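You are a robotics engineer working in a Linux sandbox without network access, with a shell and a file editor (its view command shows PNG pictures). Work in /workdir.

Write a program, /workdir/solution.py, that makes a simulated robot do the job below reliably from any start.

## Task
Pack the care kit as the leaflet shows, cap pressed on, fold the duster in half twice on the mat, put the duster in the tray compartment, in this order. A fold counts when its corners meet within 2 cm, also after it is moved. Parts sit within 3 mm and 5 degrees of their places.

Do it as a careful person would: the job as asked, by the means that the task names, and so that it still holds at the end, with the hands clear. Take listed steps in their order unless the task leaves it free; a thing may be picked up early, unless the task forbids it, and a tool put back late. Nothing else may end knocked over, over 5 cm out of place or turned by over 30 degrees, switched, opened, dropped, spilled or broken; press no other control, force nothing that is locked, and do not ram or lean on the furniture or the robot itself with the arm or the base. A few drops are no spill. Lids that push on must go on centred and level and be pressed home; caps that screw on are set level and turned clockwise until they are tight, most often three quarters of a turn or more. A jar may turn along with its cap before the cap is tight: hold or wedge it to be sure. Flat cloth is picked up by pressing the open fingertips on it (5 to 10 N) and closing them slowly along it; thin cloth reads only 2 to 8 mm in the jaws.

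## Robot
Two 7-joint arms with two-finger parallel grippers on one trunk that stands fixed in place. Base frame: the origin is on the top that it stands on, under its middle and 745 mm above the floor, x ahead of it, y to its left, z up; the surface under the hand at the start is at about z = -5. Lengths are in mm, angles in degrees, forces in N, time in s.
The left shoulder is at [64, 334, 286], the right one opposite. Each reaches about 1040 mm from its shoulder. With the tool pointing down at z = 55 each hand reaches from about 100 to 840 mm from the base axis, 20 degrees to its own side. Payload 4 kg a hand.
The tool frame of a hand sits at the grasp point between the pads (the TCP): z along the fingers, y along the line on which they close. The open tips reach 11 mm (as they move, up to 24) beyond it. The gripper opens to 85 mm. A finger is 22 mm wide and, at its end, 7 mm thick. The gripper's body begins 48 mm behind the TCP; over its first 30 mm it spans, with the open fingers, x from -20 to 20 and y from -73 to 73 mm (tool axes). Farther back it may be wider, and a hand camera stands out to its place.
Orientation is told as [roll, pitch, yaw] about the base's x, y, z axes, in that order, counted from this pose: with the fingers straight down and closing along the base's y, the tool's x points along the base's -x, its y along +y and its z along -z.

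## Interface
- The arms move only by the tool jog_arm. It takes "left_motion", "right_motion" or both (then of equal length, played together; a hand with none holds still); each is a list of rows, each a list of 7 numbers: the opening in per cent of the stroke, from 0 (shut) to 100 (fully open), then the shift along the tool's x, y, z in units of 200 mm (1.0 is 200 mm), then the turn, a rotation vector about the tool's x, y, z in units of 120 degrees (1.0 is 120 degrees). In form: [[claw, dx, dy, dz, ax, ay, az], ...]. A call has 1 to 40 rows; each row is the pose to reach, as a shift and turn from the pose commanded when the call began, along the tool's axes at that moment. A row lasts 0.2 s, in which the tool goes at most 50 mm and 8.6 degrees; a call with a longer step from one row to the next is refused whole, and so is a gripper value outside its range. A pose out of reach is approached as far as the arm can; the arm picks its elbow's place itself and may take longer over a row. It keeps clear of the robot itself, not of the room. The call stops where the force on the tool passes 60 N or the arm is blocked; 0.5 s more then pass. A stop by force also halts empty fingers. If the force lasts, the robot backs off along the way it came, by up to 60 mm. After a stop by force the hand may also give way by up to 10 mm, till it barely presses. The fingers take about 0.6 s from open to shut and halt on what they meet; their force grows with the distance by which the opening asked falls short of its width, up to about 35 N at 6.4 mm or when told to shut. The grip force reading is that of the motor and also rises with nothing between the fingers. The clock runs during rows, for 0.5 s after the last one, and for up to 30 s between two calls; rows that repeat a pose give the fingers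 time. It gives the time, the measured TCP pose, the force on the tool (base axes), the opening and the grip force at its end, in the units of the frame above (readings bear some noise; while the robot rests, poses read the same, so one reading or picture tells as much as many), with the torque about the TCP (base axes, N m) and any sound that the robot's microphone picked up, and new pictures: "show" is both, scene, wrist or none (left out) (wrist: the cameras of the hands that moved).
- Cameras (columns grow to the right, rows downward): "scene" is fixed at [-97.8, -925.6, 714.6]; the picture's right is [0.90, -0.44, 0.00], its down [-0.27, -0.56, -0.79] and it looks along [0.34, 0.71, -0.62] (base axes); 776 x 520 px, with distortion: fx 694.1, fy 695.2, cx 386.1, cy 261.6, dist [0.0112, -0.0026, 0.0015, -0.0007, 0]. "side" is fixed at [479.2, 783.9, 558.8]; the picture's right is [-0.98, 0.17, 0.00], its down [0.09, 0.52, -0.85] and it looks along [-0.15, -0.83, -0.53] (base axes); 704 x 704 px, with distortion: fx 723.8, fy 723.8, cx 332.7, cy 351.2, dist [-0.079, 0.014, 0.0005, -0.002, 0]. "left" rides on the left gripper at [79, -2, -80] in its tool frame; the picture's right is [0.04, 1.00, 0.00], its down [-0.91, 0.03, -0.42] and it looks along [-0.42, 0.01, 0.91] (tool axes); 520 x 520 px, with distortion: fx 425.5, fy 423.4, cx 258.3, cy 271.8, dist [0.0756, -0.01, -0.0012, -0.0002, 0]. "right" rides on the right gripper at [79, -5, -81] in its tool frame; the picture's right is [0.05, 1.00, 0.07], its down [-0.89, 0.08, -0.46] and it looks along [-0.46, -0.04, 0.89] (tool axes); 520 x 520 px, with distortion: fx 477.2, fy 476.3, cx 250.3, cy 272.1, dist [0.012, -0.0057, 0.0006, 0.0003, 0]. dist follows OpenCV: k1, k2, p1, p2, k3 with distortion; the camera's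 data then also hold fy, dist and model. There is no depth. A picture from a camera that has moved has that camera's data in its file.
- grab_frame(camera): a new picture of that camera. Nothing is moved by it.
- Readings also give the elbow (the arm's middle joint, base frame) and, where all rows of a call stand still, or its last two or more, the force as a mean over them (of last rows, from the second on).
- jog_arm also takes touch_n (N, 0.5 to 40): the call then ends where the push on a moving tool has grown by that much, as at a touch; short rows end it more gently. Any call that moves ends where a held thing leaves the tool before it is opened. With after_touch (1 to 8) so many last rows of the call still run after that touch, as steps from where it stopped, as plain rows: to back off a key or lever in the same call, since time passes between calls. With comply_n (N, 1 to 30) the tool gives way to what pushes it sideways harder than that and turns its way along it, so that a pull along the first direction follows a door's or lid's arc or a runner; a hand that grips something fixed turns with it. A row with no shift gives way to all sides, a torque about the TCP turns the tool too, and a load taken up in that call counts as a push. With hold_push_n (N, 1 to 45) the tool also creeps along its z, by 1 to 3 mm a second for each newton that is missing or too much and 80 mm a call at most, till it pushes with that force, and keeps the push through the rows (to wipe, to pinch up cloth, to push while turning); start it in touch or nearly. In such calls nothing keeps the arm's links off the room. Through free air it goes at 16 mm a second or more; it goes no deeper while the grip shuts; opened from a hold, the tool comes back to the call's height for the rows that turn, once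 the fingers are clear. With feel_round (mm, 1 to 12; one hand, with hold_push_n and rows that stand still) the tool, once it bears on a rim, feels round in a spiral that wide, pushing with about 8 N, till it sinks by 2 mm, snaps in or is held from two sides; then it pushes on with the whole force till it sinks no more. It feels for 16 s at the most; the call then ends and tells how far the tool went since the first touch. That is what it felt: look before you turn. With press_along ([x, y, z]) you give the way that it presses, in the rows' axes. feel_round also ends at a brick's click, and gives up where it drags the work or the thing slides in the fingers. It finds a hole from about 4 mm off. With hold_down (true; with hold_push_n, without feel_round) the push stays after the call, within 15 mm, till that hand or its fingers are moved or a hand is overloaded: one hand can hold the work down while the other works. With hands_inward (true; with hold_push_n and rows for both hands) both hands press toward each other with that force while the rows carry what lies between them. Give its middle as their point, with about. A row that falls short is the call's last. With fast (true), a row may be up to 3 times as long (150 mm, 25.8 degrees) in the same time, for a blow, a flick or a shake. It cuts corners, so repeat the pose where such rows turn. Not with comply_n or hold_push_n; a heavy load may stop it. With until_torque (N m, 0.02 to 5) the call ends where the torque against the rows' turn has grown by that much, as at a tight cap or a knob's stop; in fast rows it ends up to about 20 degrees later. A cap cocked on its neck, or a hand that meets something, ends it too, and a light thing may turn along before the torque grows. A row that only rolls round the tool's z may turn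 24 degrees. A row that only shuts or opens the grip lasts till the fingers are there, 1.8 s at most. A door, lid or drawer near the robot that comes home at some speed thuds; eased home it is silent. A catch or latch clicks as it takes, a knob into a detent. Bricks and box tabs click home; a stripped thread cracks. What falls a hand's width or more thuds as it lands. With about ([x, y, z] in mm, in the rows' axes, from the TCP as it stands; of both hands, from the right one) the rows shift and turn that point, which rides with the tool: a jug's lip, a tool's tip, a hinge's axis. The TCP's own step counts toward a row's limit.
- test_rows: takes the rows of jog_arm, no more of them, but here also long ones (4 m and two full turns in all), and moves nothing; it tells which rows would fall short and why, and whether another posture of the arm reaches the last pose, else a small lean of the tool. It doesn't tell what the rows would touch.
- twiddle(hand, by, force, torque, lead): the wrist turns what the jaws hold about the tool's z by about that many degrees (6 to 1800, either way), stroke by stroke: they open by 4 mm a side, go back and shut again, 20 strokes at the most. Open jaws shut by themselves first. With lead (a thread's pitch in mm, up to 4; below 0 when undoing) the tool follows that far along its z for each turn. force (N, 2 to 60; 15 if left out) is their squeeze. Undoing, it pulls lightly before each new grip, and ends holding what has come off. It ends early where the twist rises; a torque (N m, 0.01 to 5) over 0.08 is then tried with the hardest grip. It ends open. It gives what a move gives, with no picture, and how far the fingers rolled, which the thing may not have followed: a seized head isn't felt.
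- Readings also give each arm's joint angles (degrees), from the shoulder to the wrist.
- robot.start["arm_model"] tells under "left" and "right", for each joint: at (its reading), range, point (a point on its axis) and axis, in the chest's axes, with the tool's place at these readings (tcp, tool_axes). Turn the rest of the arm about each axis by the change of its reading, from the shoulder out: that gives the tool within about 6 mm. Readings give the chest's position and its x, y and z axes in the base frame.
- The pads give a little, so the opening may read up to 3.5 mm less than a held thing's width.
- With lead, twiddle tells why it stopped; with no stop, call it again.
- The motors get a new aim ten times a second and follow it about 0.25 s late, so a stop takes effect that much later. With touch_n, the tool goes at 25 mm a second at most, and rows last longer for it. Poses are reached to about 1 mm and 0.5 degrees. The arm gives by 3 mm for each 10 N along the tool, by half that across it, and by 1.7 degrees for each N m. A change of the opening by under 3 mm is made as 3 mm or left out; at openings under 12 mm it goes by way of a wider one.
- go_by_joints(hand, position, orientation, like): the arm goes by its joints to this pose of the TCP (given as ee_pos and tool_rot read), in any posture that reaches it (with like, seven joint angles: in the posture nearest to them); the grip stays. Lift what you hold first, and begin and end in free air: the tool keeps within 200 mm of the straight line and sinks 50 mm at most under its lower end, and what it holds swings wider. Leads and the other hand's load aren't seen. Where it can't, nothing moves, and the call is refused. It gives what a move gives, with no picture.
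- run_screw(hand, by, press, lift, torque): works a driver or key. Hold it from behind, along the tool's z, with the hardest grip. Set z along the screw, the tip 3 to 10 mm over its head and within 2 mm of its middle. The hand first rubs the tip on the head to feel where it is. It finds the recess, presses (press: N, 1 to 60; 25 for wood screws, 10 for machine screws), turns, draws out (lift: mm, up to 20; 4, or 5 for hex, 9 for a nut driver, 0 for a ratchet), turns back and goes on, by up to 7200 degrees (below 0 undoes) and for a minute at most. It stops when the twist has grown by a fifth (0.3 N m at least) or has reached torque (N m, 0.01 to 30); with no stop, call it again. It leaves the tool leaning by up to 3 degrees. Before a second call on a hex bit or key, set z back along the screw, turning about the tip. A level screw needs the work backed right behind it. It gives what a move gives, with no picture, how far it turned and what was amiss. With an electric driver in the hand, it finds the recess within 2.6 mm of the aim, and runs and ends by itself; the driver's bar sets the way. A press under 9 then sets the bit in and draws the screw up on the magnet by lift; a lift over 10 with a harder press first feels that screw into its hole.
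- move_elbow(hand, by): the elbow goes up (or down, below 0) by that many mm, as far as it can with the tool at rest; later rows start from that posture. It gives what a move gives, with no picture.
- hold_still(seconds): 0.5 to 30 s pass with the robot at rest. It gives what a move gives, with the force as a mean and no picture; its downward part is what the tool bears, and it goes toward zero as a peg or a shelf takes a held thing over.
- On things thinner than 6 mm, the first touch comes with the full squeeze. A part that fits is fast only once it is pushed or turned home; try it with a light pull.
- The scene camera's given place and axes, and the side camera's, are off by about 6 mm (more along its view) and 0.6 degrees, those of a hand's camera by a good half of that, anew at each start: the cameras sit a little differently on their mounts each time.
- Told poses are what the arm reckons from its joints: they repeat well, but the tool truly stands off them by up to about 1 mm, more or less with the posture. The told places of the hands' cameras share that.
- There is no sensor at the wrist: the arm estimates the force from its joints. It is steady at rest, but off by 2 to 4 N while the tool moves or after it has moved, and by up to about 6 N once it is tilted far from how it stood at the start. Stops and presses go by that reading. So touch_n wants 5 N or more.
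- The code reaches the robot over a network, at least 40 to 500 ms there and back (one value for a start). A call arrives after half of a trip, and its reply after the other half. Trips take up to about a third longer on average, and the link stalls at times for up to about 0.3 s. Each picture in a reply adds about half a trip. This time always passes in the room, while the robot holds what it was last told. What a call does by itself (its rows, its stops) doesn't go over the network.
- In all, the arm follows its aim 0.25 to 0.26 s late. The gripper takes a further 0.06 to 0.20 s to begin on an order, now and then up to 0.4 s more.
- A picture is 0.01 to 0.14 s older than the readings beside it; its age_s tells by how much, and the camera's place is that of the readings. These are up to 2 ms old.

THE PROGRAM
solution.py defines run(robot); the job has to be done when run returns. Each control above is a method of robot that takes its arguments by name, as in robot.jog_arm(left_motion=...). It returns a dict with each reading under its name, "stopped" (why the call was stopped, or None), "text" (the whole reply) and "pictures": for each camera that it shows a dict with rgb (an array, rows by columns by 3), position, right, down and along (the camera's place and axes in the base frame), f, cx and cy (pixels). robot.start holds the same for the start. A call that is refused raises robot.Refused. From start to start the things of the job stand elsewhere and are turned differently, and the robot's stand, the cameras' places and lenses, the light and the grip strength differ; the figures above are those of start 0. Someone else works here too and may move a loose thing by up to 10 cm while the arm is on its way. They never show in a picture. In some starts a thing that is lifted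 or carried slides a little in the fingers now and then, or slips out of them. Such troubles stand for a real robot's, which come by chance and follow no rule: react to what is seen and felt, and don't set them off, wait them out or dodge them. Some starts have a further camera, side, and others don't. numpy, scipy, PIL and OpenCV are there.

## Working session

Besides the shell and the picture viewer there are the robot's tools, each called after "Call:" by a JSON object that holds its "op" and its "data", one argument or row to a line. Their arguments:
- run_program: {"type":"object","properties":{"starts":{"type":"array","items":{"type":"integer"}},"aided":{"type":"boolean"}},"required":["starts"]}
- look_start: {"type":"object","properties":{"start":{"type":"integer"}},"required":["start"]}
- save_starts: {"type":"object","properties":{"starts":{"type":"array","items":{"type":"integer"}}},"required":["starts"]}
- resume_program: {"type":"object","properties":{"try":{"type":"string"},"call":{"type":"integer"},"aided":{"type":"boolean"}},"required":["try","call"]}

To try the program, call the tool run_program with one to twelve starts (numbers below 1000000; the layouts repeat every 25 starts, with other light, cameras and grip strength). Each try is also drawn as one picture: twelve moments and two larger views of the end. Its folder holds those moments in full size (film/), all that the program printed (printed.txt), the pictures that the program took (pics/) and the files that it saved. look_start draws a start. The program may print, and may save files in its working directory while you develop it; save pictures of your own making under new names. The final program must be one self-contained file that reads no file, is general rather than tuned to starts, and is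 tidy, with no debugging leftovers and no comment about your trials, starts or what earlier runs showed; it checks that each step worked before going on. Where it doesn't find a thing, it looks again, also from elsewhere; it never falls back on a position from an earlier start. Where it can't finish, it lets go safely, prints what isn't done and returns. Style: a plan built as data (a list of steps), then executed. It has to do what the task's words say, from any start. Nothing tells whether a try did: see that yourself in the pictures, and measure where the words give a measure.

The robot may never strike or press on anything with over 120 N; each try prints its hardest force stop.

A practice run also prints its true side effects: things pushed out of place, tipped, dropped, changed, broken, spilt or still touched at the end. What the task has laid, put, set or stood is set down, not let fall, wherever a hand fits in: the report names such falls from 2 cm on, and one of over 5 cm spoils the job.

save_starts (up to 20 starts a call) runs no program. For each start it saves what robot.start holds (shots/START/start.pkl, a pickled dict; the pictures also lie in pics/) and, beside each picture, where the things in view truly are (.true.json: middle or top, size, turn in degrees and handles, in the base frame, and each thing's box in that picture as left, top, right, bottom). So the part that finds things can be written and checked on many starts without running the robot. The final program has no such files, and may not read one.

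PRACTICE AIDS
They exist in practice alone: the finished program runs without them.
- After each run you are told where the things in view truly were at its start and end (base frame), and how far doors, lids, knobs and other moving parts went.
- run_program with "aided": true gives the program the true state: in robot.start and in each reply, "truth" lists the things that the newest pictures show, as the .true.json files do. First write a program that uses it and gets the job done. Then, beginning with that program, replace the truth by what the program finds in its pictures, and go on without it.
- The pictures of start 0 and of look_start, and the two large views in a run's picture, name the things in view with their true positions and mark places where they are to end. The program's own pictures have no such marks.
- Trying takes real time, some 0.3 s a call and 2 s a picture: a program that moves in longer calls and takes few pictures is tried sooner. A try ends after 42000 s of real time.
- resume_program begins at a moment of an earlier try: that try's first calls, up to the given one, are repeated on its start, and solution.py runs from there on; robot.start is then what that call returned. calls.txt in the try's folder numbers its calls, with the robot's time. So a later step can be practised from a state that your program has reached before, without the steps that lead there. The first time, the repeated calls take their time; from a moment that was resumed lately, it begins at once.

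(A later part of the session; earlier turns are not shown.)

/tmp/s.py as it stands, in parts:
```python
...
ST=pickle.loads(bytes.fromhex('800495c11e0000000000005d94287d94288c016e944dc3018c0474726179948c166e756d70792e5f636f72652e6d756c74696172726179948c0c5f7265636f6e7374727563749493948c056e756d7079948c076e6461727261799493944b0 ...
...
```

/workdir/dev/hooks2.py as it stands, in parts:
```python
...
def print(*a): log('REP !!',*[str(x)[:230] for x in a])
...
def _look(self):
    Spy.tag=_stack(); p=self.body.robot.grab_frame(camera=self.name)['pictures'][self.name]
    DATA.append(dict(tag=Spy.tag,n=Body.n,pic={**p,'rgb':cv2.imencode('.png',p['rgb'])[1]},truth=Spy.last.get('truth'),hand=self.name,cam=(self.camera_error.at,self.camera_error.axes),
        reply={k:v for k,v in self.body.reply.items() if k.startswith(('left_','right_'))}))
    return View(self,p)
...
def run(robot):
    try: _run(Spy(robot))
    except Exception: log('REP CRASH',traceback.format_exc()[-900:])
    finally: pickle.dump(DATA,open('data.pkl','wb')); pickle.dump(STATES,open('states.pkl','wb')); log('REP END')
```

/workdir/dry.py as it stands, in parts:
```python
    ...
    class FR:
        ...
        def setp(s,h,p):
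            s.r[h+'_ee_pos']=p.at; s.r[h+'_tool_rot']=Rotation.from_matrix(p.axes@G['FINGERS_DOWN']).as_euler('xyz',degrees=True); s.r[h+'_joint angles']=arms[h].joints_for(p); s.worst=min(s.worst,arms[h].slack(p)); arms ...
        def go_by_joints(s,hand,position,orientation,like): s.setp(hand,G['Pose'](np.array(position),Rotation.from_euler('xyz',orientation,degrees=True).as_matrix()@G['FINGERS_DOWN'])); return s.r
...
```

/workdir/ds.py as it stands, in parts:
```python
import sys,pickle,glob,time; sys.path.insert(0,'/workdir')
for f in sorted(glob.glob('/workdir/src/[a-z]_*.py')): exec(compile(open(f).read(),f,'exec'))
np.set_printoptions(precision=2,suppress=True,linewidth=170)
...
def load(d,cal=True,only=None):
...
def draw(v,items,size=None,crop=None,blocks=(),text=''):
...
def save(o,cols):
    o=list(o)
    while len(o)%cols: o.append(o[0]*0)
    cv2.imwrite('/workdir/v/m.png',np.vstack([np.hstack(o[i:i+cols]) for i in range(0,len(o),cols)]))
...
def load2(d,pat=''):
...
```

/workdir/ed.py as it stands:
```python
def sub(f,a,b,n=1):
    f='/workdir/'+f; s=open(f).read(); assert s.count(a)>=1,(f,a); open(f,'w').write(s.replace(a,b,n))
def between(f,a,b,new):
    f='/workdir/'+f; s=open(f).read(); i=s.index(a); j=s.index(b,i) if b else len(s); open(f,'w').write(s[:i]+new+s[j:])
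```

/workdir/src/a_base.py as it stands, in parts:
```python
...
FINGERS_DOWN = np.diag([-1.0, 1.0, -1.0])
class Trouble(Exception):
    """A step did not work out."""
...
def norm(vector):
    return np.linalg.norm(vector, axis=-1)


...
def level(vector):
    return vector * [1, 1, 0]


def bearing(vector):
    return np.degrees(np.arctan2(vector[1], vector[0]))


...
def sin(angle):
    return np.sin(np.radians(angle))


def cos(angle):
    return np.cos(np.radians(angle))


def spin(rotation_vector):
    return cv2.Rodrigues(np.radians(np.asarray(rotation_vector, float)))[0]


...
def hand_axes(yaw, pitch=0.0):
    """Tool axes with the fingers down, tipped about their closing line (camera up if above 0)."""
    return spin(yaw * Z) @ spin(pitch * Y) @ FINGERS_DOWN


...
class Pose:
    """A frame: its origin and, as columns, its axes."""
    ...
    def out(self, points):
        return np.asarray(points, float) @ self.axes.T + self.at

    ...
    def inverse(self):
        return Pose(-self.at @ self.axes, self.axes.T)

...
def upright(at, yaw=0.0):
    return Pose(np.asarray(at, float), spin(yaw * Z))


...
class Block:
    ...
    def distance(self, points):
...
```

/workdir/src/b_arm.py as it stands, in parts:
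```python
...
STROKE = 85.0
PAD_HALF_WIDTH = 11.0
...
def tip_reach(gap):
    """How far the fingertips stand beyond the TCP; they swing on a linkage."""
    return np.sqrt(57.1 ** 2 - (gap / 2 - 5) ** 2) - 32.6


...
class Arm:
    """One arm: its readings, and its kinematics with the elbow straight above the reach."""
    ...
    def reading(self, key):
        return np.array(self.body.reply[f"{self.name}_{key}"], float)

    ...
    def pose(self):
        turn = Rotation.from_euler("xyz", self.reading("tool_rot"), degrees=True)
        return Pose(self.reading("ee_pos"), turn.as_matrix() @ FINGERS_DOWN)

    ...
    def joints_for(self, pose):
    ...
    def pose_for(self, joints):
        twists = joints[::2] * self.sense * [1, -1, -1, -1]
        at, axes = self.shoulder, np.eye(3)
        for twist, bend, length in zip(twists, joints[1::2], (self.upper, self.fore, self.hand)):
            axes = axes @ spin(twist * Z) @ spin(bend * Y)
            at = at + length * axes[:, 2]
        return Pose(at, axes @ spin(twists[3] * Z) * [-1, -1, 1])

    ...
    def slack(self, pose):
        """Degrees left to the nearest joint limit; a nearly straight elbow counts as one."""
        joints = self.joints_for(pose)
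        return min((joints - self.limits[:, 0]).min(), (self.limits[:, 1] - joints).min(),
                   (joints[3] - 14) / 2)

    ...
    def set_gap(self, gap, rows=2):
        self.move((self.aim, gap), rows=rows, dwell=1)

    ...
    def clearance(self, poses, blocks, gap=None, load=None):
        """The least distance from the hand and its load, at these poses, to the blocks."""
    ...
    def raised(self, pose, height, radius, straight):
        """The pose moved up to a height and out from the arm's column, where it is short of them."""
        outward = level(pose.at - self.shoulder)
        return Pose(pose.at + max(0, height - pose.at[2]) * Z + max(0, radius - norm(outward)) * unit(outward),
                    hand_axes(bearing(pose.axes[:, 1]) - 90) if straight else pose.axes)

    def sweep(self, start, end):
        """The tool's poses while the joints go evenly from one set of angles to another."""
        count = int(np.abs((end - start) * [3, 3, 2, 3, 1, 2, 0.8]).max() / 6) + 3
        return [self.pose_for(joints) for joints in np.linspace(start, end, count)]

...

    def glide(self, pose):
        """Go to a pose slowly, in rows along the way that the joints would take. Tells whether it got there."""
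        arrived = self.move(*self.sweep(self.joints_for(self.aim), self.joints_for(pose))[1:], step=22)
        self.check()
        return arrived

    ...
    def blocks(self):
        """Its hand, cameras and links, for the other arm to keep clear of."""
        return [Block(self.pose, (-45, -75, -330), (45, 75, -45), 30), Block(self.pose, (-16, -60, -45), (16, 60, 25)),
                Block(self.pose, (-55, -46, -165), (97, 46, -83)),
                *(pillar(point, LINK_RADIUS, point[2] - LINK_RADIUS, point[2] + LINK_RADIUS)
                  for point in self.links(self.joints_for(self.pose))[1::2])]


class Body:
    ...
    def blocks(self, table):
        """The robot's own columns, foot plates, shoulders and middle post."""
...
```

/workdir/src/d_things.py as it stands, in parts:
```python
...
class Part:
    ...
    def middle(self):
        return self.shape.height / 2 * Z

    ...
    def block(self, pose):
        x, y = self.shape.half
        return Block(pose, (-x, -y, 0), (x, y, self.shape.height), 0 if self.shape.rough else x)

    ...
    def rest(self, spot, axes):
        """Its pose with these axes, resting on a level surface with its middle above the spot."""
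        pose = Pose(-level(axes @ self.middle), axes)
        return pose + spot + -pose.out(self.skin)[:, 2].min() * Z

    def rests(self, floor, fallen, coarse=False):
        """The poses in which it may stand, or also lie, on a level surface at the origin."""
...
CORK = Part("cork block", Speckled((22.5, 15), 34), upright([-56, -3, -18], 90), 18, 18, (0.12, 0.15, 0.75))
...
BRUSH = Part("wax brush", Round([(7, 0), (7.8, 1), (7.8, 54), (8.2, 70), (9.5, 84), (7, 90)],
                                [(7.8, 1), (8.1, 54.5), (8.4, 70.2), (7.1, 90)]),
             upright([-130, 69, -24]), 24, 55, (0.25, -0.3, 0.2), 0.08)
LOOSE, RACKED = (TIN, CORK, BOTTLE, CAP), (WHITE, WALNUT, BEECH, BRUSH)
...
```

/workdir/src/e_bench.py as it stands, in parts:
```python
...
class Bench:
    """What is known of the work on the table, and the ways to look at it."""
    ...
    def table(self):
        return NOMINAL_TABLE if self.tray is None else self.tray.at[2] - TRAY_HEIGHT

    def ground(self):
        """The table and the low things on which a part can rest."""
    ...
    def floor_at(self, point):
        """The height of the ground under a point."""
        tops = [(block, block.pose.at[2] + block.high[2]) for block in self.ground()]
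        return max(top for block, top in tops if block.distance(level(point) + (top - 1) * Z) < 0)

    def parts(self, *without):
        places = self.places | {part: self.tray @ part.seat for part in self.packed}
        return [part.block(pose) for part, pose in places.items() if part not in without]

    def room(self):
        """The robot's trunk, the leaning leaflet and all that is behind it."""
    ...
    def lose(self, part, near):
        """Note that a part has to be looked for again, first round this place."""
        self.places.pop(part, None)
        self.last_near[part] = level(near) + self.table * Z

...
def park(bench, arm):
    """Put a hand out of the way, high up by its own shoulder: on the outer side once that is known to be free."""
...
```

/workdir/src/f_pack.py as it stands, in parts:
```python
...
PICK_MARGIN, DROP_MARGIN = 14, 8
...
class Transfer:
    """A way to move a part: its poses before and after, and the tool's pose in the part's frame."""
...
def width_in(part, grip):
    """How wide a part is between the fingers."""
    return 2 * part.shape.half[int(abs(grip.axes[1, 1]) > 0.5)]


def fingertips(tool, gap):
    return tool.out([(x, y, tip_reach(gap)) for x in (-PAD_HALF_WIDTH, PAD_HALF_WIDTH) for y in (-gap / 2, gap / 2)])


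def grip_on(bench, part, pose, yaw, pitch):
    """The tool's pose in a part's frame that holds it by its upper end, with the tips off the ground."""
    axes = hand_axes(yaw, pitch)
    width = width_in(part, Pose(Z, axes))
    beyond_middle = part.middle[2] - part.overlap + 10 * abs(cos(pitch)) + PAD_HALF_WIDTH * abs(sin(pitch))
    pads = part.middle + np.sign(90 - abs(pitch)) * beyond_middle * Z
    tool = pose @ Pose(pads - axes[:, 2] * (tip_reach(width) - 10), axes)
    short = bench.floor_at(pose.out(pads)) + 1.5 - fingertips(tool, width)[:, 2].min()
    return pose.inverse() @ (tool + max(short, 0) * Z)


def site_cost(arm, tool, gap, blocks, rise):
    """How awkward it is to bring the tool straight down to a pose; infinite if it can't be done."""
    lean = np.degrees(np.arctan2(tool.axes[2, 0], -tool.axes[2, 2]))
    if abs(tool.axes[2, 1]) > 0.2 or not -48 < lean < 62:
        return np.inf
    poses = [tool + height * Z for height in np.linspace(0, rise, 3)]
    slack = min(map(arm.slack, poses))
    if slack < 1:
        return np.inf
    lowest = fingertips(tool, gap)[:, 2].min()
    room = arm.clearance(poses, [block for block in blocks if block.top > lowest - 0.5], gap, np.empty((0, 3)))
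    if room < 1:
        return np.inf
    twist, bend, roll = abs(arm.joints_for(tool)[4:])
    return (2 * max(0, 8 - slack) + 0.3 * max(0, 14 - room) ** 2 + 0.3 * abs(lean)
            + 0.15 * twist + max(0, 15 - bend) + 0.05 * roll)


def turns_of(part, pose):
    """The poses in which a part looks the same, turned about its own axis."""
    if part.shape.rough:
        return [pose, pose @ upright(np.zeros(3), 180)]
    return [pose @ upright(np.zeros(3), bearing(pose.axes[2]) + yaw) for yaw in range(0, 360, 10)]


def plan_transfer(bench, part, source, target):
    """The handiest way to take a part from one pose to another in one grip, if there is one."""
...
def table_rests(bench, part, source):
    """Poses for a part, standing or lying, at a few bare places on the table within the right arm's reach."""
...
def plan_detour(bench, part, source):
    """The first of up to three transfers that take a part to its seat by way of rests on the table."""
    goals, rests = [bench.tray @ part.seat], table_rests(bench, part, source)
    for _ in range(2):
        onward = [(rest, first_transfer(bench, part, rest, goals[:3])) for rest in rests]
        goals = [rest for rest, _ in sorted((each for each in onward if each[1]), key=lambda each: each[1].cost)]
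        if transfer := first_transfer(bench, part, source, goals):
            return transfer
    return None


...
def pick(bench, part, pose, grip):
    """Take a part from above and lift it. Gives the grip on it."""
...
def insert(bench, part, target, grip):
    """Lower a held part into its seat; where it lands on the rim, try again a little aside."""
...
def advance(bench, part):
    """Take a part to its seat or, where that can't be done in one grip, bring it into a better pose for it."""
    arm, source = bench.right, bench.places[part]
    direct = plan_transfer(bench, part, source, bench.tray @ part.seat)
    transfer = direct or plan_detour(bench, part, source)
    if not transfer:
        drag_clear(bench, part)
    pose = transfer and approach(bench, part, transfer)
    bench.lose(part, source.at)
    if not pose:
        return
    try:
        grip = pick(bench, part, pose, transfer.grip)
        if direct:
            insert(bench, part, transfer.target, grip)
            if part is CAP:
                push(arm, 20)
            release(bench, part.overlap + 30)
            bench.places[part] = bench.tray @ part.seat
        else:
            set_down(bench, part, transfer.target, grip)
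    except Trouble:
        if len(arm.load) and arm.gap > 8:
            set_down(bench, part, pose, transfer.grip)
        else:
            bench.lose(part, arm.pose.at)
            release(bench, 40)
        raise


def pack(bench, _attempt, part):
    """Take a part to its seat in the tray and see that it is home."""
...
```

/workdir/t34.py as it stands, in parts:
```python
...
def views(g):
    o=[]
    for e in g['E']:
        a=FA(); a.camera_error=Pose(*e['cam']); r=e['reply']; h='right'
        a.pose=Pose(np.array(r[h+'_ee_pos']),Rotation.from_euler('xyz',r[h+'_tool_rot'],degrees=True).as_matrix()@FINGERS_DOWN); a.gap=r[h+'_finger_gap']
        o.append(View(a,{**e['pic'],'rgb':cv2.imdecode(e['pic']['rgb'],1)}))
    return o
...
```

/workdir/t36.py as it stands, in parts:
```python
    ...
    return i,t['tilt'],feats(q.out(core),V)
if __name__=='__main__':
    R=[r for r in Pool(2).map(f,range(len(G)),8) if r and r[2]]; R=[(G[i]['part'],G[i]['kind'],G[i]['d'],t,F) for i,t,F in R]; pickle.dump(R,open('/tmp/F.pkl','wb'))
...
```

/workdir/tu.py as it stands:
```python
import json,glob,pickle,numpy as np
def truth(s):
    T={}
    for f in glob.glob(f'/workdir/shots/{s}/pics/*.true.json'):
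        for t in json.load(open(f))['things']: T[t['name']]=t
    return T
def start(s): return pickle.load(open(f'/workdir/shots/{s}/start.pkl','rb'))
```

```bash
cd /workdir && awk '/STEP pack the cork/,/STEP pack the oil/' runs/098_start83/log.txt | grep -E 'TR (plan|grip|proud)|REP|confirm|proud_by|approach' | grep -v 'PIC\|None' | cut -c1-170; python3 - <<'E'
import pickle
D=pickle.load(open('/workdir/runs/098_start83/data.pkl','rb')); last=None
for d in D:
    for t in d['truth']:
        if t['name']=='cork block' and t!=last: print(d['n'],t); last=t
E
```

```text
REP STEP pack the cork block #153
TR plan_transfer cork block 2.8 pitch 0 (0.0s)
TR plan_transfer cork block 7.3 pitch 0 (0.1s)
TR plan_transfer cork block 47.5 pitch 55 (0.1s)
TR plan_transfer cork block 45.8 pitch -45 (0.1s)
TR plan_transfer cork block 45.5 pitch -45 (0.1s)
TR plan_transfer cork block 42.4 pitch -45 (0.1s)
TR plan_transfer cork block 47.5 pitch 55 (0.1s)
TR plan_transfer cork block 45.8 pitch -45 (0.1s)
TR plan_transfer cork block 45.5 pitch -45 (0.2s)
TR plan_transfer cork block 42.4 pitch -45 (0.1s)
TR plan_transfer cork block 2.8 pitch 0 (0.0s)
TR plan_transfer cork block 7.3 pitch 0 (0.1s)
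TR plan_transfer cork block 47.0 pitch 55 (0.0s)
TR plan_transfer cork block 43.2 pitch -40 (0.1s)
TR plan_transfer cork block 45.5 pitch -45 (0.1s)
TR plan_transfer cork block 42.4 pitch -45 (0.1s)
TR plan_transfer cork block 47.0 pitch 55 (0.0s)
TR plan_transfer cork block 43.2 pitch -40 (0.1s)
TR plan_transfer cork block 45.5 pitch -45 (0.1s)
TR plan_transfer cork block 42.4 pitch -45 (0.1s)
TR plan_transfer cork block 11.8 pitch 0 (0.1s)
TR plan_transfer cork block 16.3 pitch 0 (0.1s)
TR plan_transfer cork block 54.2 pitch 55 (0.1s)
TR plan_transfer cork block 41.9 pitch 45 (0.1s)
TR plan_transfer cork block 54.2 pitch 55 (0.1s)
TR plan_transfer cork block 41.9 pitch 45 (0.1s)
TR plan_transfer cork block 29.5 pitch -35 (0.1s)
TR judge ['advance', 'approach'] cork block [0.74] [0.2, 0.2, 0.1] tilt 0 0 (0.0s)
TR grip_seen cork block [0.1, -0.0, 0.5] [-0.3, -0.0, 0.0] 93.0 [-0.0, 0.7, 0.0] tilt 0 0 (0.4s)
REP !! pack the cork block: the right arm was stopped: stopped in row 4 (right hand): the held thing left the tool; the commanded pose is now the measured one
TR judge ['confirm', 'sightings'] cork block [0.03, -0.02, -0.03] [-271.5, 142.5, 30.1] tilt 90 90 (1.3s)
TR judge ['confirm', 'sightings'] cork block [-0.01, -0.02, -0.05] [-271.7, 143.9, 34.0] tilt 120 90 (1.3s)
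TR judge ['confirm', 'sightings'] cork block [0.02, 0.02, 0.02] [-271.2, 144.7, 33.1] tilt 95 90 (1.0s)
TR judge ['confirm', 'sightings'] cork block [0.94, 0.94, 0.74] [-0.6, 0.4, 0.2] tilt 90 90 (1.4s)
TR judge ['confirm', 'sightings'] cork block [0.73, 0.73, 0.75] [3.4, 1.0, -0.0] tilt 90 90 (2.1s)
TR judge ['confirm', 'sightings'] cork block [0.94, 0.94, 0.94] [-0.6, 0.4, 0.3] tilt 90 90 (1.0s)
TR plan_transfer cork block 2.8 pitch 0 (0.0s)
TR plan_transfer cork block 7.3 pitch 0 (0.1s)
TR plan_transfer cork block 2.8 pitch 0 (0.0s)
TR plan_transfer cork block 7.3 pitch 0 (0.1s)
TR plan_transfer cork block 11.8 pitch 0 (0.1s)
TR plan_transfer cork block 16.3 pitch 0 (0.1s)
TR plan_transfer cork block 49.1 pitch 45 (0.2s)
TR judge ['advance', 'approach'] cork block [0.86] [-0.3, 1.5, 0.3] tilt 90 90 (0.0s)
TR grip_seen cork block [0.0, 0.5, 0.1] [-0.1, -0.0, 0.0] 86.0 [-0.2, 0.8, 0.9] tilt 90 90 (0.3s)
REP !! pack the cork block: the right arm was stopped: stopped in row 31 (right hand): the held thing left the tool; the commanded pose is now the measured one
TR judge ['confirm', 'sightings'] cork block [0.89, 0.89, 0.71] [-0.3, 0.0, -0.2] tilt 90 90 (1.4s)
TR judge ['confirm', 'sightings'] cork block [0.69, 0.69, 0.69] [-0.8, 2.6, 2.3] tilt 100 90 (2.4s)
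TR judge ['confirm', 'sightings'] cork block [0.89, 0.89, 0.89] [-0.3, -0.0, -0.1] tilt 90 90 (0.9s)
TR plan_transfer cork block 41.0 pitch 50 (0.1s)
TR judge ['advance', 'approach'] cork block [0.77] [-0.8, 0.0, 0.0] tilt 90 90 (0.0s)
TR grip_seen cork block [0.4, 0.1, 0.1] [0.0, 0.0, 0.0] 97.0 [-0.6, -0.5, 1.1] tilt 90 90 (0.3s)
TR grip_seen cork block [1.3, 0.2, -5.6] [0.0, -10.3, 0.0] 90.0 [-0.2, 0.5, -6.6] tilt 10 2 (0.2s)
TR judge ['pack', 'proud_by'] cork block [0.77, 0.78, 0.67] [-0.6, -1.0, -3.5] tilt 1 25 (0.1s)
TR proud_by cork block 4.0 0.0 (0.3s)
TR judge ['pack', 'proud_by'] cork block [0.81, 0.79, 0.7] [0.6, -1.3, -6.9] tilt 1 25 (0.2s)
TR proud_by cork block 0.8 0.0 (0.3s)
REP STEP pack the oil bottle #334
1 {'name': 'cork block', 'centre': [124.0, -414.0, 11.0], 'size': [45.0, 30.0, 34.0], 'yaw': -153.0, 'tilt': 0, 'foot_top_z': [-6.0, 28.0]}
169 {'name': 'cork block', 'centre': [124.0, -414.0, 56.0], 'size': [45.0, 30.0, 34.0], 'yaw': -153.0, 'tilt': 0, 'foot_top_z': [39.0, 73.0]}
185 {'name': 'cork block', 'centre': [507.0, -325.0, 9.0], 'size': [45.0, 30.0, 34.0], 'yaw': 3.0, 'tilt': 90, 'foot_top_z': [-6.0, 24.0]}
255 {'name': 'cork block', 'centre': [507.0, -324.0, 54.0], 'size': [45.0, 30.0, 34.0], 'yaw': 3.0, 'tilt': 90, 'foot_top_z': [39.0, 69.0]}
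265 {'name': 'cork block', 'centre': [478.0, -270.0, 17.0], 'size': [45.0, 30.0, 34.0], 'yaw': 5.0, 'tilt': 90, 'foot_top_z': [-6.0, 39.0]}
290 {'name': 'cork block', 'centre': [478.0, -270.0, 61.0], 'size': [45.0, 30.0, 34.0], 'yaw': -165.0, 'tilt': 90, 'foot_top_z': [39.0, 84.0]}
298 {'name': 'cork block', 'centre': [319.0, -115.0, 64.0], 'size': [45.0, 30.0, 34.0], 'yaw': -85.0, 'tilt': 2, 'foot_top_z': [46.0, 82.0]}
309 {'name': 'cork block', 'centre': [320.0, -111.0, 31.0], 'size': [45.0, 30.0, 34.0], 'yaw': -85.0, 'tilt': 25, 'foot_top_z': [6.0, 56.0]}
331 {'name': 'cork block', 'centre': [319.0, -111.0, 31.0], 'size': [45.0, 30.0, 34.0], 'yaw': -85.0, 'tilt': 25, 'foot_top_z': [6.0, 56.0]}
```

```bash
cd /workdir && cat > t43.py <<'E'
from ds import *
V=[v for v in load2('/workdir/runs/098_start83') if 289<v.n<334]
print([(v.n,v.tag) for v in V])
save([draw(v,[],340,(np.array(v.T['cork block']['centre']),55)) for v in V[:6]],3)
E
python3 t43.py; sed -n '/^#298 /,/^#307 /p' runs/098_start83/log.txt | cut -c1-130
```

```text
[(290, 'pack/advance/pick/look_at_load'), (298, 'pack/advance/insert/hover/look_at_load'), (309, 'pack/proud_by'), (312, 'pack/proud_by'), (331, 'pack/proud_by')]
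#298 PIC right pack/advance/insert/hover/look_at_load
TR grip_seen cork block [1.3, 0.2, -5.6] [0.0, -10.3, 0.0] 90.0 [-0.2, 0.5, -6.6] tilt 10 2 (0.2s)
#299 t659.8 jog r  [318.6, -95.9, 74.6] [-0.9, 60.4, 94.3] F [-0.9, 0.7, -1.3] gap 30.0 24.2 q [85, 67, 36, 84, 3, 86, -139] 
#300 t661.0 jog r  [318.7, -95.8, 74.7] [0.6, 60.3, 95.6] F [0.0, 0.0, -1.0] gap 30.0 24.4 q [84, 67, 36, 83, 3, 86, -139] 
#301 t662.1 jog r  [318.1, -95.3, 74.8] [-0.2, 60.0, 94.4] F [0.3, 0.6, -0.2] gap 30.0 24.9 q [84, 67, 36, 83, 3, 86, -139] 
#302 t663.5 jog r  [317.8, -96.1, 74.7] [-0.2, 60.6, 94.9] F [-0.2, 0.5, -1.0] gap 30.0 24.5 q [85, 67, 36, 84, 3, 86, -139] 
#303 t667.5 jog r {'touch_n': 6} [318.0, -96.1, 55.9] [0.0, 60.8, 95.0] F [-0.5, -0.6, 0.3] gap 30.0 25.0 q [84, 69, 36, 83, 3, 85
#304 t669.3 jog r  [318.0, -96.2, 56.0] [-0.4, 60.6, 94.6] F [-0.4, 0.4, -0.7] gap 38.0 0.2 q [84, 69, 36, 83, 2, 85, -140] 
#305 t670.9 jog r  [317.7, -96.6, 104.1] [-0.4, 60.6, 94.6] F [0.9, -0.1, -2.1] gap 38.0 0.1 q [85, 64, 37, 84, 5, 88, -138] 
#306 t672.6 jog r  [317.5, -96.6, 103.9] [-0.4, 60.6, 94.7] F [1.0, 0.0, -2.1] gap 84.7 0.1 q [85, 64, 37, 84, 5, 88, -138] 
#307 t679.0 go_ r  [355.0, -121.3, 155.3] [-0.1, -14.8, 170.1] F [-0.9, -0.7, -0.1] gap 84.7 0.1 q [28, 26, 1, 106, -11, 61, -31] 
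```

View /workdir/v/m.png

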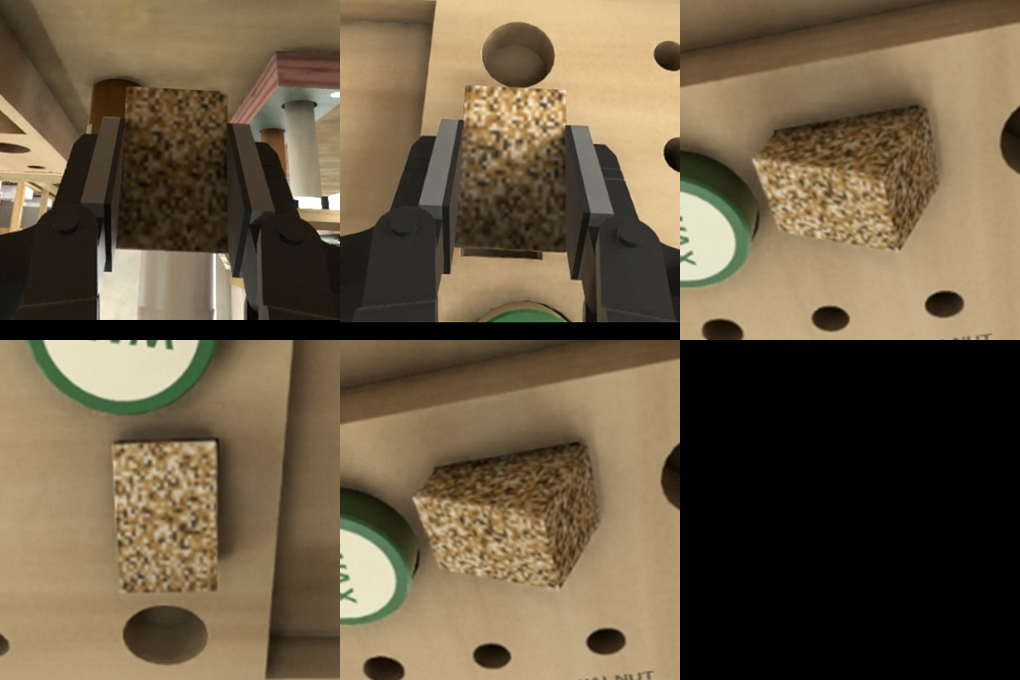

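```bash
cd /workdir && awk '/STEP pack the bottle cap/,0' runs/098_start93/log.txt | grep -E 'TR (plan|grip|proud)|REP|confirm|approach|touch_n' | grep -v 'PIC\|None' | awk '{k=$1" "$2; if(k==p && k=="TR plan_transfer"){l=$0; next} if(l){print l; l=""} if(!(k==p && k=="TR judge"))print; p=k}' | cut -c1-150 | head -24; python3 - <<'E'
import pickle
D=pickle.load(open('/workdir/runs/098_start93/data.pkl','rb')); last=None
for d in D:
    for t in d['truth']:
        if t['name']=='bottle cap' and t!=last: print(d['n'],t['centre'],t['yaw'],t['tilt'],end='; '); last=t
E
cat > t43.py <<'E'
from ds import *
V=[v for v in load2('/workdir/runs/098_start93','search/confirm') if v.T['bottle cap']['tilt']>5]
print([(v.n) for v in V])
save([draw(v,[],340,(np.array(v.T['bottle cap']['centre']),70)) for v in V[:2]+V[-1:]],3)
E
python3 t43.py
```

```text
REP STEP pack the bottle cap #228
TR plan_transfer bottle cap 3.3 pitch -5 (0.4s)
TR judge ['advance', 'approach'] bottle cap [0.74] [-0.2, -0.1, -0.6] tilt 0 0 (0.0s)
#234 t421.9 jog r {'touch_n': 9} [392.9, -395.3, 21.6] [-0.3, -4.9, 169.8] F [-1.1, -0.8, 1.7] gap 36.9 0.1 q [-11, 37, 0, 122, 0, 26, 2] 
TR grip_seen bottle cap [-0.1, -0.2, -0.7] [-0.0, 0.2, -0.0] 56.0 [-0.2, -0.0, -1.0] tilt 0 0 (0.2s)
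REP !! pack the bottle cap: the right arm was stopped: stopped in row 4 (right hand): the held thing left the tool; the commanded pose is now the meas
TR judge ['confirm', 'sightings'] bottle cap [0.69, 0.68, 0.67] [-0.3, 0.2, -0.7] tilt 90 90 (0.9s)
TR plan_transfer bottle cap 3.3 pitch -5 (0.6s)
TR plan_transfer bottle cap 42.1 pitch -30 (0.9s)
#265 t521.3 jog r {'touch_n': 5} [291.4, -378.0, 41.5] [0.2, -14.8, 97.5] F [-0.9, 0.2, 3.3] gap 0.0 24.3 q [-30, 30, -3, 138, -29, 22, -27] ["stopped
TR judge ['confirm', 'sightings'] bottle cap [0.69, 0.68, 0.67] [-0.2, -0.3, -0.8] tilt 90 90 (0.9s)
TR plan_transfer bottle cap 3.3 pitch -5 (0.5s)
TR plan_transfer bottle cap 42.1 pitch -30 (0.8s)
#291 t613.9 jog r {'touch_n': 5} [291.7, -378.0, 41.6] [0.0, -14.9, 97.5] F [0.4, -0.1, 1.7] gap 0.0 24.4 q [-30, 30, -3, 138, -29, 22, -27] ["stopped
TR judge ['confirm', 'sightings'] bottle cap [0.68, 0.67, 0.67] [-0.8, 0.1, -0.8] tilt 90 88 (1.0s)
TR plan_transfer bottle cap 3.3 pitch -5 (0.6s)
TR plan_transfer bottle cap 42.3 pitch -30 (0.9s)
#317 t705.2 jog r {'touch_n': 5} [292.4, -378.7, 41.3] [0.0, -15.3, 97.6] F [-0.6, -0.6, 1.3] gap 0.0 25.3 q [-31, 31, -4, 138, -28, 23, -27] ["stoppe
TR judge ['confirm', 'sightings'] bottle cap [0.7, 0.69, 0.69] [-0.2, 0.2, -0.7] tilt 90 90 (0.9s)
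TR plan_transfer bottle cap 3.3 pitch -5 (0.5s)
TR plan_transfer bottle cap 42.1 pitch -30 (0.9s)
#343 t796.9 jog r {'touch_n': 5} [291.8, -378.9, 41.6] [0.0, -15.0, 97.2] F [0.0, -0.4, 0.3] gap 0.0 22.3 q [-30, 30, -3, 138, -30, 23, -26] ["stopped
TR judge ['confirm', 'sightings'] bottle cap [0.68, 0.67, 0.67] [-0.7, 0.2, -0.6] tilt 90 90 (1.0s)
TR plan_transfer bottle cap 3.3 pitch -5 (0.5s)
1 [392.0, -395.0, 2.0] 71.0 0; 240 [392.0, -395.0, 47.0] 71.0 0; 249 [292.0, -380.0, 5.0] -74.0 90; 272 [292.0, -379.0, 5.0] -74.0 90; 298 [292.0, -381.0, 5.0] -76.0 88; 324 [292.0, -381.0, 5.0] -74.0 90; 376 [292.0, -383.0, 5.0] -74.0 90; 429 [291.0, -383.0, 5.0] -74.0 90; 480 [291.0, -383.0, 5.0] -74.0 90; 532 [291.0, -383.0, 5.0] -74.0 90; 634 [290.0, -383.0, 5.0] -74.0 90; 686 [291.0, -384.0, 5.0] -74.0 90; 710 [290.0, -383.0, 5.0] -74.0 90; 759 [290.0, -383.0, 5.0] -74.0 90; 785 [290.0, -383.0, 5.0] -73.0 90; 811 [289.0, -383.0, 5.0] -73.0 90; 863 [289.0, -383.0, 5.0] -73.0 90; 889 [289.0, -383.0, 5.0] -73.0 90; 941 [288.0, -381.0, 5.0] -73.0 90; 967 [288.0, -382.0, 5.0] -73.0 90; 993 [288.0, -383.0, 5.0] -74.0 90; [258, 261, 281, 284, 307, 310, 333, 336, 359, 362, 385, 388, 412, 415, 438, 441, 463, 466, 489, 492, 515, 518, 541, 544, 568, 571, 591, 594, 617, 620, 643, 646, 669, 672, 695, 698, 719, 722, 742, 745, 768, 771, 794, 797, 820, 823, 845, 848, 872, 875, 898, 901, 924, 927, 950, 953, 976, 979, 1002, 1005]
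```

View /workdir/v/m.png

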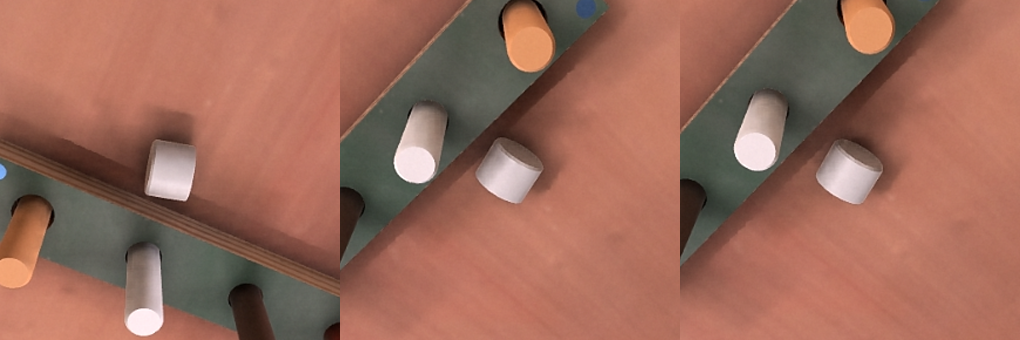

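```bash
cd /workdir && nproc; cat > mc.py <<'E'
# Monte-Carlo of the recovery planning with a kinematic robot and perfect sight
import sys,glob,pickle,traceback,time; sys.path.insert(0,'/workdir')
import tu
for f in sorted(glob.glob('/workdir/src/[a-z]_*.py')): exec(compile(open(f).read(),f,'exec'))
cv2.setNumThreads(1); np.set_printoptions(precision=1,suppress=True,linewidth=170)
N={p.name:p for p in LOOSE+RACKED}
def states():
    import os
    if os.path.exists('/tmp/mcS.pkl'): return pickle.load(open('/tmp/mcS.pkl','rb'))
    S={}
    for d in sorted(glob.glob('/workdir/runs/0[5-9]*/states.pkl')):
        s=pickle.load(open(d,'rb')); n=int(d.split('start')[1].split('/')[0])
        if 'pack the wax tin' in s and len(s['pack the wax tin']['places'])==8 and s['pack the wax tin']['leaflet']: S[n]=s['pack the wax tin']
    pickle.dump(S,open('/tmp/mcS.pkl','wb')); return S
S=states(); ST=tu.start(0)
class FR:
    class Refused(Exception): pass
    def __init__(s): s.start=ST; s.r={k:v for k,v in ST.items() if k!='pictures'}; s.r.update(stopped=None,text=''); s.held=None; s.true=None; s.picks=0
    def grab_frame(s,camera): return ST
    def setp(s,a,p):
        h=a.name; s.r[h+'_ee_pos']=p.at; s.r[h+'_tool_rot']=Rotation.from_matrix(p.axes@FINGERS_DOWN).as_euler('xyz',degrees=True); s.r[h+'_joint angles']=a.joints_for(p)
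    def go_by_joints(s,hand,position,orientation,like): s.setp(getattr(s.b,hand),Pose(np.array(position),Rotation.from_euler('xyz',orientation,degrees=True).as_matrix()@FINGERS_DOWN)); return s.r
    def jog_arm(s,**k):
        for a in (s.b.left,s.b.right):
            if a.name+'_motion' in k: s.setp(a,a.aim); s.r[a.name+'_finger_gap']=max(s.w if s.held else 0,a.aim_gap)
        return s.r
def shut_on(arm,part,width):
    r=arm.body.robot; r.held=arm.pose.inverse()@r.true; r.w=width; r.picks+=1; arm.set_gap(0)
_rel=release
def release(b,rise):
    r=b.body.robot
    if r.held:
        q=b.right.pose@r.held; r.held=None; p=r.part; m=q.out(p.middle)
        r.true=p.rest(level(m)+b.floor_at(m)*Z,q.axes)
    _rel(b,rise)
grip_seen=lambda part,grip,*a,**k:grip
fit=lambda shape,pose,*a,**k:pose
support=lambda *a,**k:1
proud_by=lambda b,p:0
Bench.judge=lambda b,p,g,*a,**k:[(g[0],1)]
Bench.sightings=lambda b,p,*a,**k:[(b.body.robot.true,1)]
_drag=drag_clear
def drag_clear(b,p): raise Trouble('drag')
_look=Arm.look
def make(n,part,s=None):
    r=FR(); Arm.look=_look; b=r.b=Bench(r); Arm.look=lambda a:type('V',(),dict(tool=a.pose)); s=s or S[n]; r.part=part
    for k in('tray','mat','rack','leaflet'): setattr(b,k,Pose(*s[k]))
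    A=LOOSE+RACKED; b.packed=list(A[:A.index(part)]); b.places={N[k]:Pose(*v) for k,v in s['places'].items()}; b.searching=False
    park(b,b.left); return b
def fallen(b,part,rng):
    src=b.places[part].at; seat=(b.tray@part.seat).at
    while True:
        at=src+rng.uniform()*(seat-src); m=level(at+rng.normal(0,40,3))
        q=part.rests(0,True); lying=[x for x in q if abs(x.axes[2,2])<.5]; q=lying if rng.uniform()<.75 or part.shape.height>50 else [x for x in q if abs(x.axes[2,2])>.5]
        q=q[rng.integers(len(q))]; f=b.floor_at(m); q=q+m+f*Z; B=b.ground()+b.parts(part)+b.room()
        ok=lambda q:min(k.distance(q.out(part.skin)+.3*Z).min() for k in B)>0 and b.floor_at(q.out(part.middle))==f
        if not ok(q): continue
        if not part.shape.rough and abs(q.axes[2,2])<.5:
            way=np.cross(q.axes[:,2],Z)*rng.choice([-1,1]); far=rng.exponential(60)
            for _ in range(int(min(far,150)/2)):
                if ok(q+2*way): q=q+2*way
                else:
                    alt=[Pose(q.out(part.middle)+k*way,spin(a*Z)@q.axes)@upright(-part.middle) for k,a in((.5,3),(.5,-3))]; alt=[x for x in alt if ok(x)]
                    if not alt: break
                    q=alt[0]
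        return at,q
def trial(b,part,at,q):
    r=b.body.robot; r.true=q; a=b.right; p=Pose(level(at)+(b.table+150)*Z,hand_axes(bearing(at-a.shoulder)+180)); r.setp(a,p); a.aim=p; b.lose(part,at)
    try: pack(b,0,part); return 'ok%d'%r.picks
    except Trouble as e:
        if DEBUG: raise
        return str(e)[-12:]+':'+'/'.join(f.name for f in traceback.extract_tb(e.__traceback__)[3:5])
DEBUG=0
def case(i):
    rng=np.random.default_rng(i); n=sorted(S)[rng.integers(len(S))]; part=(LOOSE+RACKED[2:])[i%6]; b=make(n,part); return (b,part,*fallen(b,part,rng))
def one(i): c=case(i); t=time.time(); return i,c[1].name,trial(*c),time.time()-t
if __name__=='__main__':
    from multiprocessing import Pool
    R=Pool(2).map(one,eval(sys.argv[1]),3); pickle.dump(R,open('/tmp/mcR.pkl','wb'))
    for n in N:
        r=[x for x in R if x[1]==n]
        if r: print(n,'t%.0f'%max(x[3] for x in r),*[f"{k}={sum(x[2]==k for x in r)}"+('' if k[:2]=='ok' else str([x[0] for x in r if x[2]==k][:4]).replace(' ','')) for k in sorted({x[2] for x in r})])
E
time timeout 550 python3 mc.py 'range(180)'
```

```text
2
real	9m10.013s
user	0m0.546s
sys	0m0.085s
```

```bash
cd /workdir && export OMP_NUM_THREADS=1 OPENBLAS_NUM_THREADS=1; pkill -f mc.py; cat > t44.py <<'E'
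from mc import *
import cProfile,pstats
print(len(S))
def f():
    for i in range(6): print(one(i),flush=True)
cProfile.run('f()','/tmp/p'); pstats.Stats('/tmp/p').sort_stats('cumtime').print_stats(16)
E
timeout 200 python3 t44.py | cut -c1-130 | grep -v '^$'
```

```text
55
(0, 'wax tin', 'ok1', 0.26230311393737793)
(1, 'cork block', 'ok1', 0.31775712966918945)
(2, 'oil bottle', 'ok1', 0.7266409397125244)
(3, 'bottle cap', 'ok1', 0.8269867897033691)
(4, 'beech wax stick', 'drag:drag_clear', 83.45886397361755)
(5, 'wax brush', 'drag:drag_clear', 42.810811281204224)
Mon Jan  4 21:27:57 2027    /tmp/p
         61646895 function calls (61470892 primitive calls) in 128.248 seconds
   Ordered by: cumulative time
   List reduced from 362 to 16 due to restriction <16>
   ncalls  tottime  percall  cumtime  percall filename:lineno(function)
        1    0.000    0.000  128.685  128.685 {built-in method builtins.exec}
        1    0.000    0.000  128.685  128.685 <string>:1(<module>)
        1    0.000    0.000  128.685  128.685 /workdir/t44.py:4(f)
        6    0.000    0.000  128.684   21.447 /workdir/mc.py:76(one)
        6    0.000    0.000  128.403   21.401 /workdir/mc.py:67(trial)
        6    0.000    0.000  128.401   21.400 /workdir/src/f_pack.py:330(pack)
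        6    0.001    0.000  127.802   21.300 /workdir/src/f_pack.py:300(advance)
      246    1.171    0.005  127.141    0.517 /workdir/src/f_pack.py:63(plan_transfer)
        2    0.000    0.000  125.686   62.843 /workdir/src/f_pack.py:102(plan_detour)
      124    0.001    0.000  125.675    1.014 /workdir/src/f_pack.py:113(first_transfer)
      134    0.000    0.000  125.674    0.938 {built-in method builtins.next}
      364    0.013    0.000  125.674    0.345 /workdir/src/f_pack.py:114(<genexpr>)
   139146    1.007    0.000   89.374    0.001 /workdir/src/f_pack.py:38(site_cost)
  1960971   37.984    0.000   85.021    0.000 /workdir/src/a_base.py:122(distance)
    30608    0.940    0.000   76.003    0.002 /workdir/src/b_arm.py:130(clearance)
  5832009   32.581    0.000   32.581    0.000 {method 'reduce' of 'numpy.ufunc' objects}
```

```bash
cd /workdir && ls dev *.sh; grep -l -i 'drop' dev/*; export OMP_NUM_THREADS=1 OPENBLAS_NUM_THREADS=1; cat > t45.py <<'E'
import mc; from mc import *
_r=Arm.route
def route(s,goal,blocks):
    try: return _r(s,goal,blocks)
    except Trouble:
        for nm,p in(('start',s.pose),('goal',goal)):
            c=[s.clearance([p],[k]) for k in blocks]; k=blocks[np.argmin(c)]; print(nm,p.at,s.joints_for(p),'slack',s.slack(p).round(1),'clear',min(c).round(1),k.pose.at,k.low,k.high)
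        raise
Arm.route=route
for n,p,c,yaw in((81,BRUSH,(428,-678),57),(91,BRUSH,(488,-522),-161),(94,CORK,(696,-312),-130)):
    s=pickle.load(open(f'runs/098_start{n}/states.pkl','rb'))['pack the '+p.name]
    for y in ((0,90,180,270) if p is BRUSH else (0,)):
        b=make(n,p,s); q=p.rest(np.r_[c,b.table],spin((yaw+y)*Z)@spin((p is BRUSH)*90*Y)); print(n,y,trial(b,p,q.at,q),flush=True)
E
timeout 500 python3 t45.py
```

```text
ex.sh
ex8.sh
ex9.sh
lg.sh
mf.sh
mk.sh
mx.sh
rep.sh
rs.sh
rs2.sh

dev:
base0.py
base1.py
cx.py
hooks.py
hooks2.py
ids.py
l.py
pack1.py
r1.py
r2.py
r3.py
r4.py
r5.py
r6.py
r7.py
r8.py
r9.py
run1.py
run2.py
tb.py
x.py
x_full.py
y.py
dev/run2.py
81 0 ok1
81 90 ok1
81 180 ok1
start [ 440.  -683.4   66.8] [-36.8  70.3   0.   40.5  10.7 103.9  -0.1] slack 13.1 clear 44.9 [-0.  -0.  -7.2] (-2000.0, -2000.0, -500) (2000.0, 2000.0, 0)
goal [ 481.1 -549.1   80.8] [ -0.6  47.2   0.  136.4 -55.9 -57.   -3.6] slack 8.6 clear 30.0 [-0.  -0.  -7.2] (-2000.0, -2000.0, -500) (2000.0, 2000.0, 0)
81 270 no clear way:set_down/travel
91 0 ok1
91 90 ok1
91 180 ok2
start [ 481.5 -508.4   69.6] [  2.9  42.2   0.  132.  -69.5 -43.5  -6.3] slack 13.0 clear 41.8 [ 359.7 -339.7   26.8] (-168, -100, -40) (168, -92, 0)
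goal [ 247.6 -261.5  116.8] [ 19.6  39.4   0.  111.8  -0.3  73.8  -0.2] slack 33.2 clear 30.0 [ 359.7 -339.7   26.8] (-168, -100, -40) (-20, 100, 0)
91 270 no clear way:insert/travel
94 0 ok1
```

```bash
cd /workdir && export OMP_NUM_THREADS=1 OPENBLAS_NUM_THREADS=1; python3 - <<'E'
from ed import *
between('src/b_arm.py','    def route(','    def glide(','''    def detours(self, start, goal):
        """Pairs of poses to go by, the plainest first: above both ends, swung round, or with the arm drawn in."""
        floor = min(start.at[2], goal.at[2])
        for straight, rise, radius in product((False, True), (0, 40, 80, 130, 200, 280), (0, 180, 320)):
            yield [self.raised(pose, floor + rise, radius, straight) for pose in (start, goal)]
        for rise in (0, 80, 160):
            first, last = (self.raised(pose, floor + rise, 0, False) for pose in (start, goal))
            for a, b in permutations(map(self.joints_for, (first, last))):
                yield [first, self.pose_for(np.r_[a[0], b[1:]]), last]
        for share, rise, elbow in product((0.3, 0.6, 1), (0, 50, 100), (110, 80)):
            ends = [pose + rise * Z for pose in (start, goal)]
            drawn = [self.pose_for(joints + share * np.r_[0, -joints[1], 0, elbow - joints[3], 0, 0, 0])
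                     for joints in map(self.joints_for, ends)]
            yield [ends[0], *drawn, ends[1]]
            yield [ends[0], drawn[0], *(self.raised(pose, 0, 0, True) for pose in drawn), drawn[1], ends[1]]

    def route(self, goal, blocks):
        """The plainest chain of joint moves to the goal that stays clear of the blocks."""
        start, here = self.pose, self.reading("joint angles")
        wanted = min(20, self.clearance([start, goal], blocks) - 2)
        best, widest = None, min(3, wanted)
        for vias in self.detours(start, goal):
            route = [via for via in vias if min(norm(via.at - start.at), norm(via.at - goal.at)) > 5] + [goal]
            if any(self.slack(via) < 0 for via in route[:-1]):
                continue
            stops = [here] + [self.joints_for(pose) for pose in route]
            room = self.clearance([pose for a, b in zip(stops, stops[1:]) for pose in self.sweep(a, b)], blocks)
            if room >= wanted:
                return route
            if room > widest:
                best, widest = route, room
        if best is None:
            raise Trouble(f"the {self.name} arm has no clear way")
        return best

''')
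sub('src/b_arm.py','Pairs of poses to go by','Chains of poses to go by')
sub('src/f_pack.py','''    return 2 * part.shape.half[int(abs(grip.axes[1, 1]) > 0.5)]''','''    return 2 * np.r_[part.shape.half, part.middle[2]][np.argmax(abs(grip.axes[:, 1]))]''')
between('src/f_pack.py','def grip_on','def site_cost','''def grip_at(bench, part, pose, pads, axes):
    """The tool's pose in a part's frame with the pads at this point, or as much higher as the ground demands."""
    width = width_in(part, Pose(pads, axes))
    tool = pose @ Pose(pads - axes[:, 2] * (tip_reach(width) - 10), axes)
    short = bench.floor_at(pose.out(pads)) + 1.5 - fingertips(tool, width)[:, 2].min()
    return pose.inverse() @ (tool + max(short, 0) * Z)


def grip_on(bench, part, pose, yaw, pitch):
    """The grip that holds a part by its upper end."""
    beyond_middle = part.middle[2] - part.overlap + 10 * abs(cos(pitch)) + PAD_HALF_WIDTH * abs(sin(pitch))
    return grip_at(bench, part, pose, part.middle + np.sign(90 - abs(pitch)) * beyond_middle * Z, hand_axes(yaw, pitch))


''')
sub('src/f_pack.py','''    goals, rests = [bench.tray @ part.seat], table_rests(bench, part, source)
''','''    if not plan_transfer(bench, part, source, source):
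        return None
    goals, rests = [bench.tray @ part.seat], table_rests(bench, part, source)
''')
sub('src/f_pack.py','def drag_clear','''def plan_shift(bench, part, source):
    """A transfer in any grip that fits, which only takes a hemmed-in part to a bare place on the table."""
    arm, blocks, picks = bench.right, bench.blocks(bench.right, part), []
    pose = turns_of(part, source)[0]
    for closing, aside, pitch in product([*pose.axes.T, *-pose.axes.T], (0, -4, 4, -7, 7, -25, 25, -38, 38), (0, -20, 20)):
        axes = pose.axes.T @ hand_axes(bearing(closing) - 90, pitch)
        pads = part.middle + aside * np.cross(closing, Z) @ pose.axes
        width = width_in(part, Pose(pads, axes))
        if abs(closing[2]) < 0.3 and width + PICK_MARGIN < STROKE and part.block(pose).distance(pose.out(pads)) < 0.5:
            grip = grip_at(bench, part, pose, pads, axes)
            picks.append((site_cost(arm, pose @ grip, width + PICK_MARGIN, blocks, 60) + abs(aside), grip, width))
    for (cost, grip, width), rest in product(sorted(picks, key=lambda pick: pick[0]), table_rests(bench, part, pose)):
        if cost < np.inf and site_cost(arm, rest @ grip + 4 * Z, width + PICK_MARGIN, blocks, 60) < 30:
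            return Transfer(cost, pose, rest, grip)
    return None


def drag_clear''')
sub('src/f_pack.py','direct or plan_detour(bench, part, source)','direct or plan_detour(bench, part, source) or plan_shift(bench, part, source)')
E
timeout 200 python3 t45.py; (timeout 3000 python3 mc.py 'range(240)' > /tmp/mc.out 2>&1 &) ; sleep 1
```

```text
81 0 ok1
81 90 ok1
81 180 ok1
81 270 ok2
91 0 ok1
91 90 ok1
91 180 ok2
91 270 ok1
94 0 ok1
```

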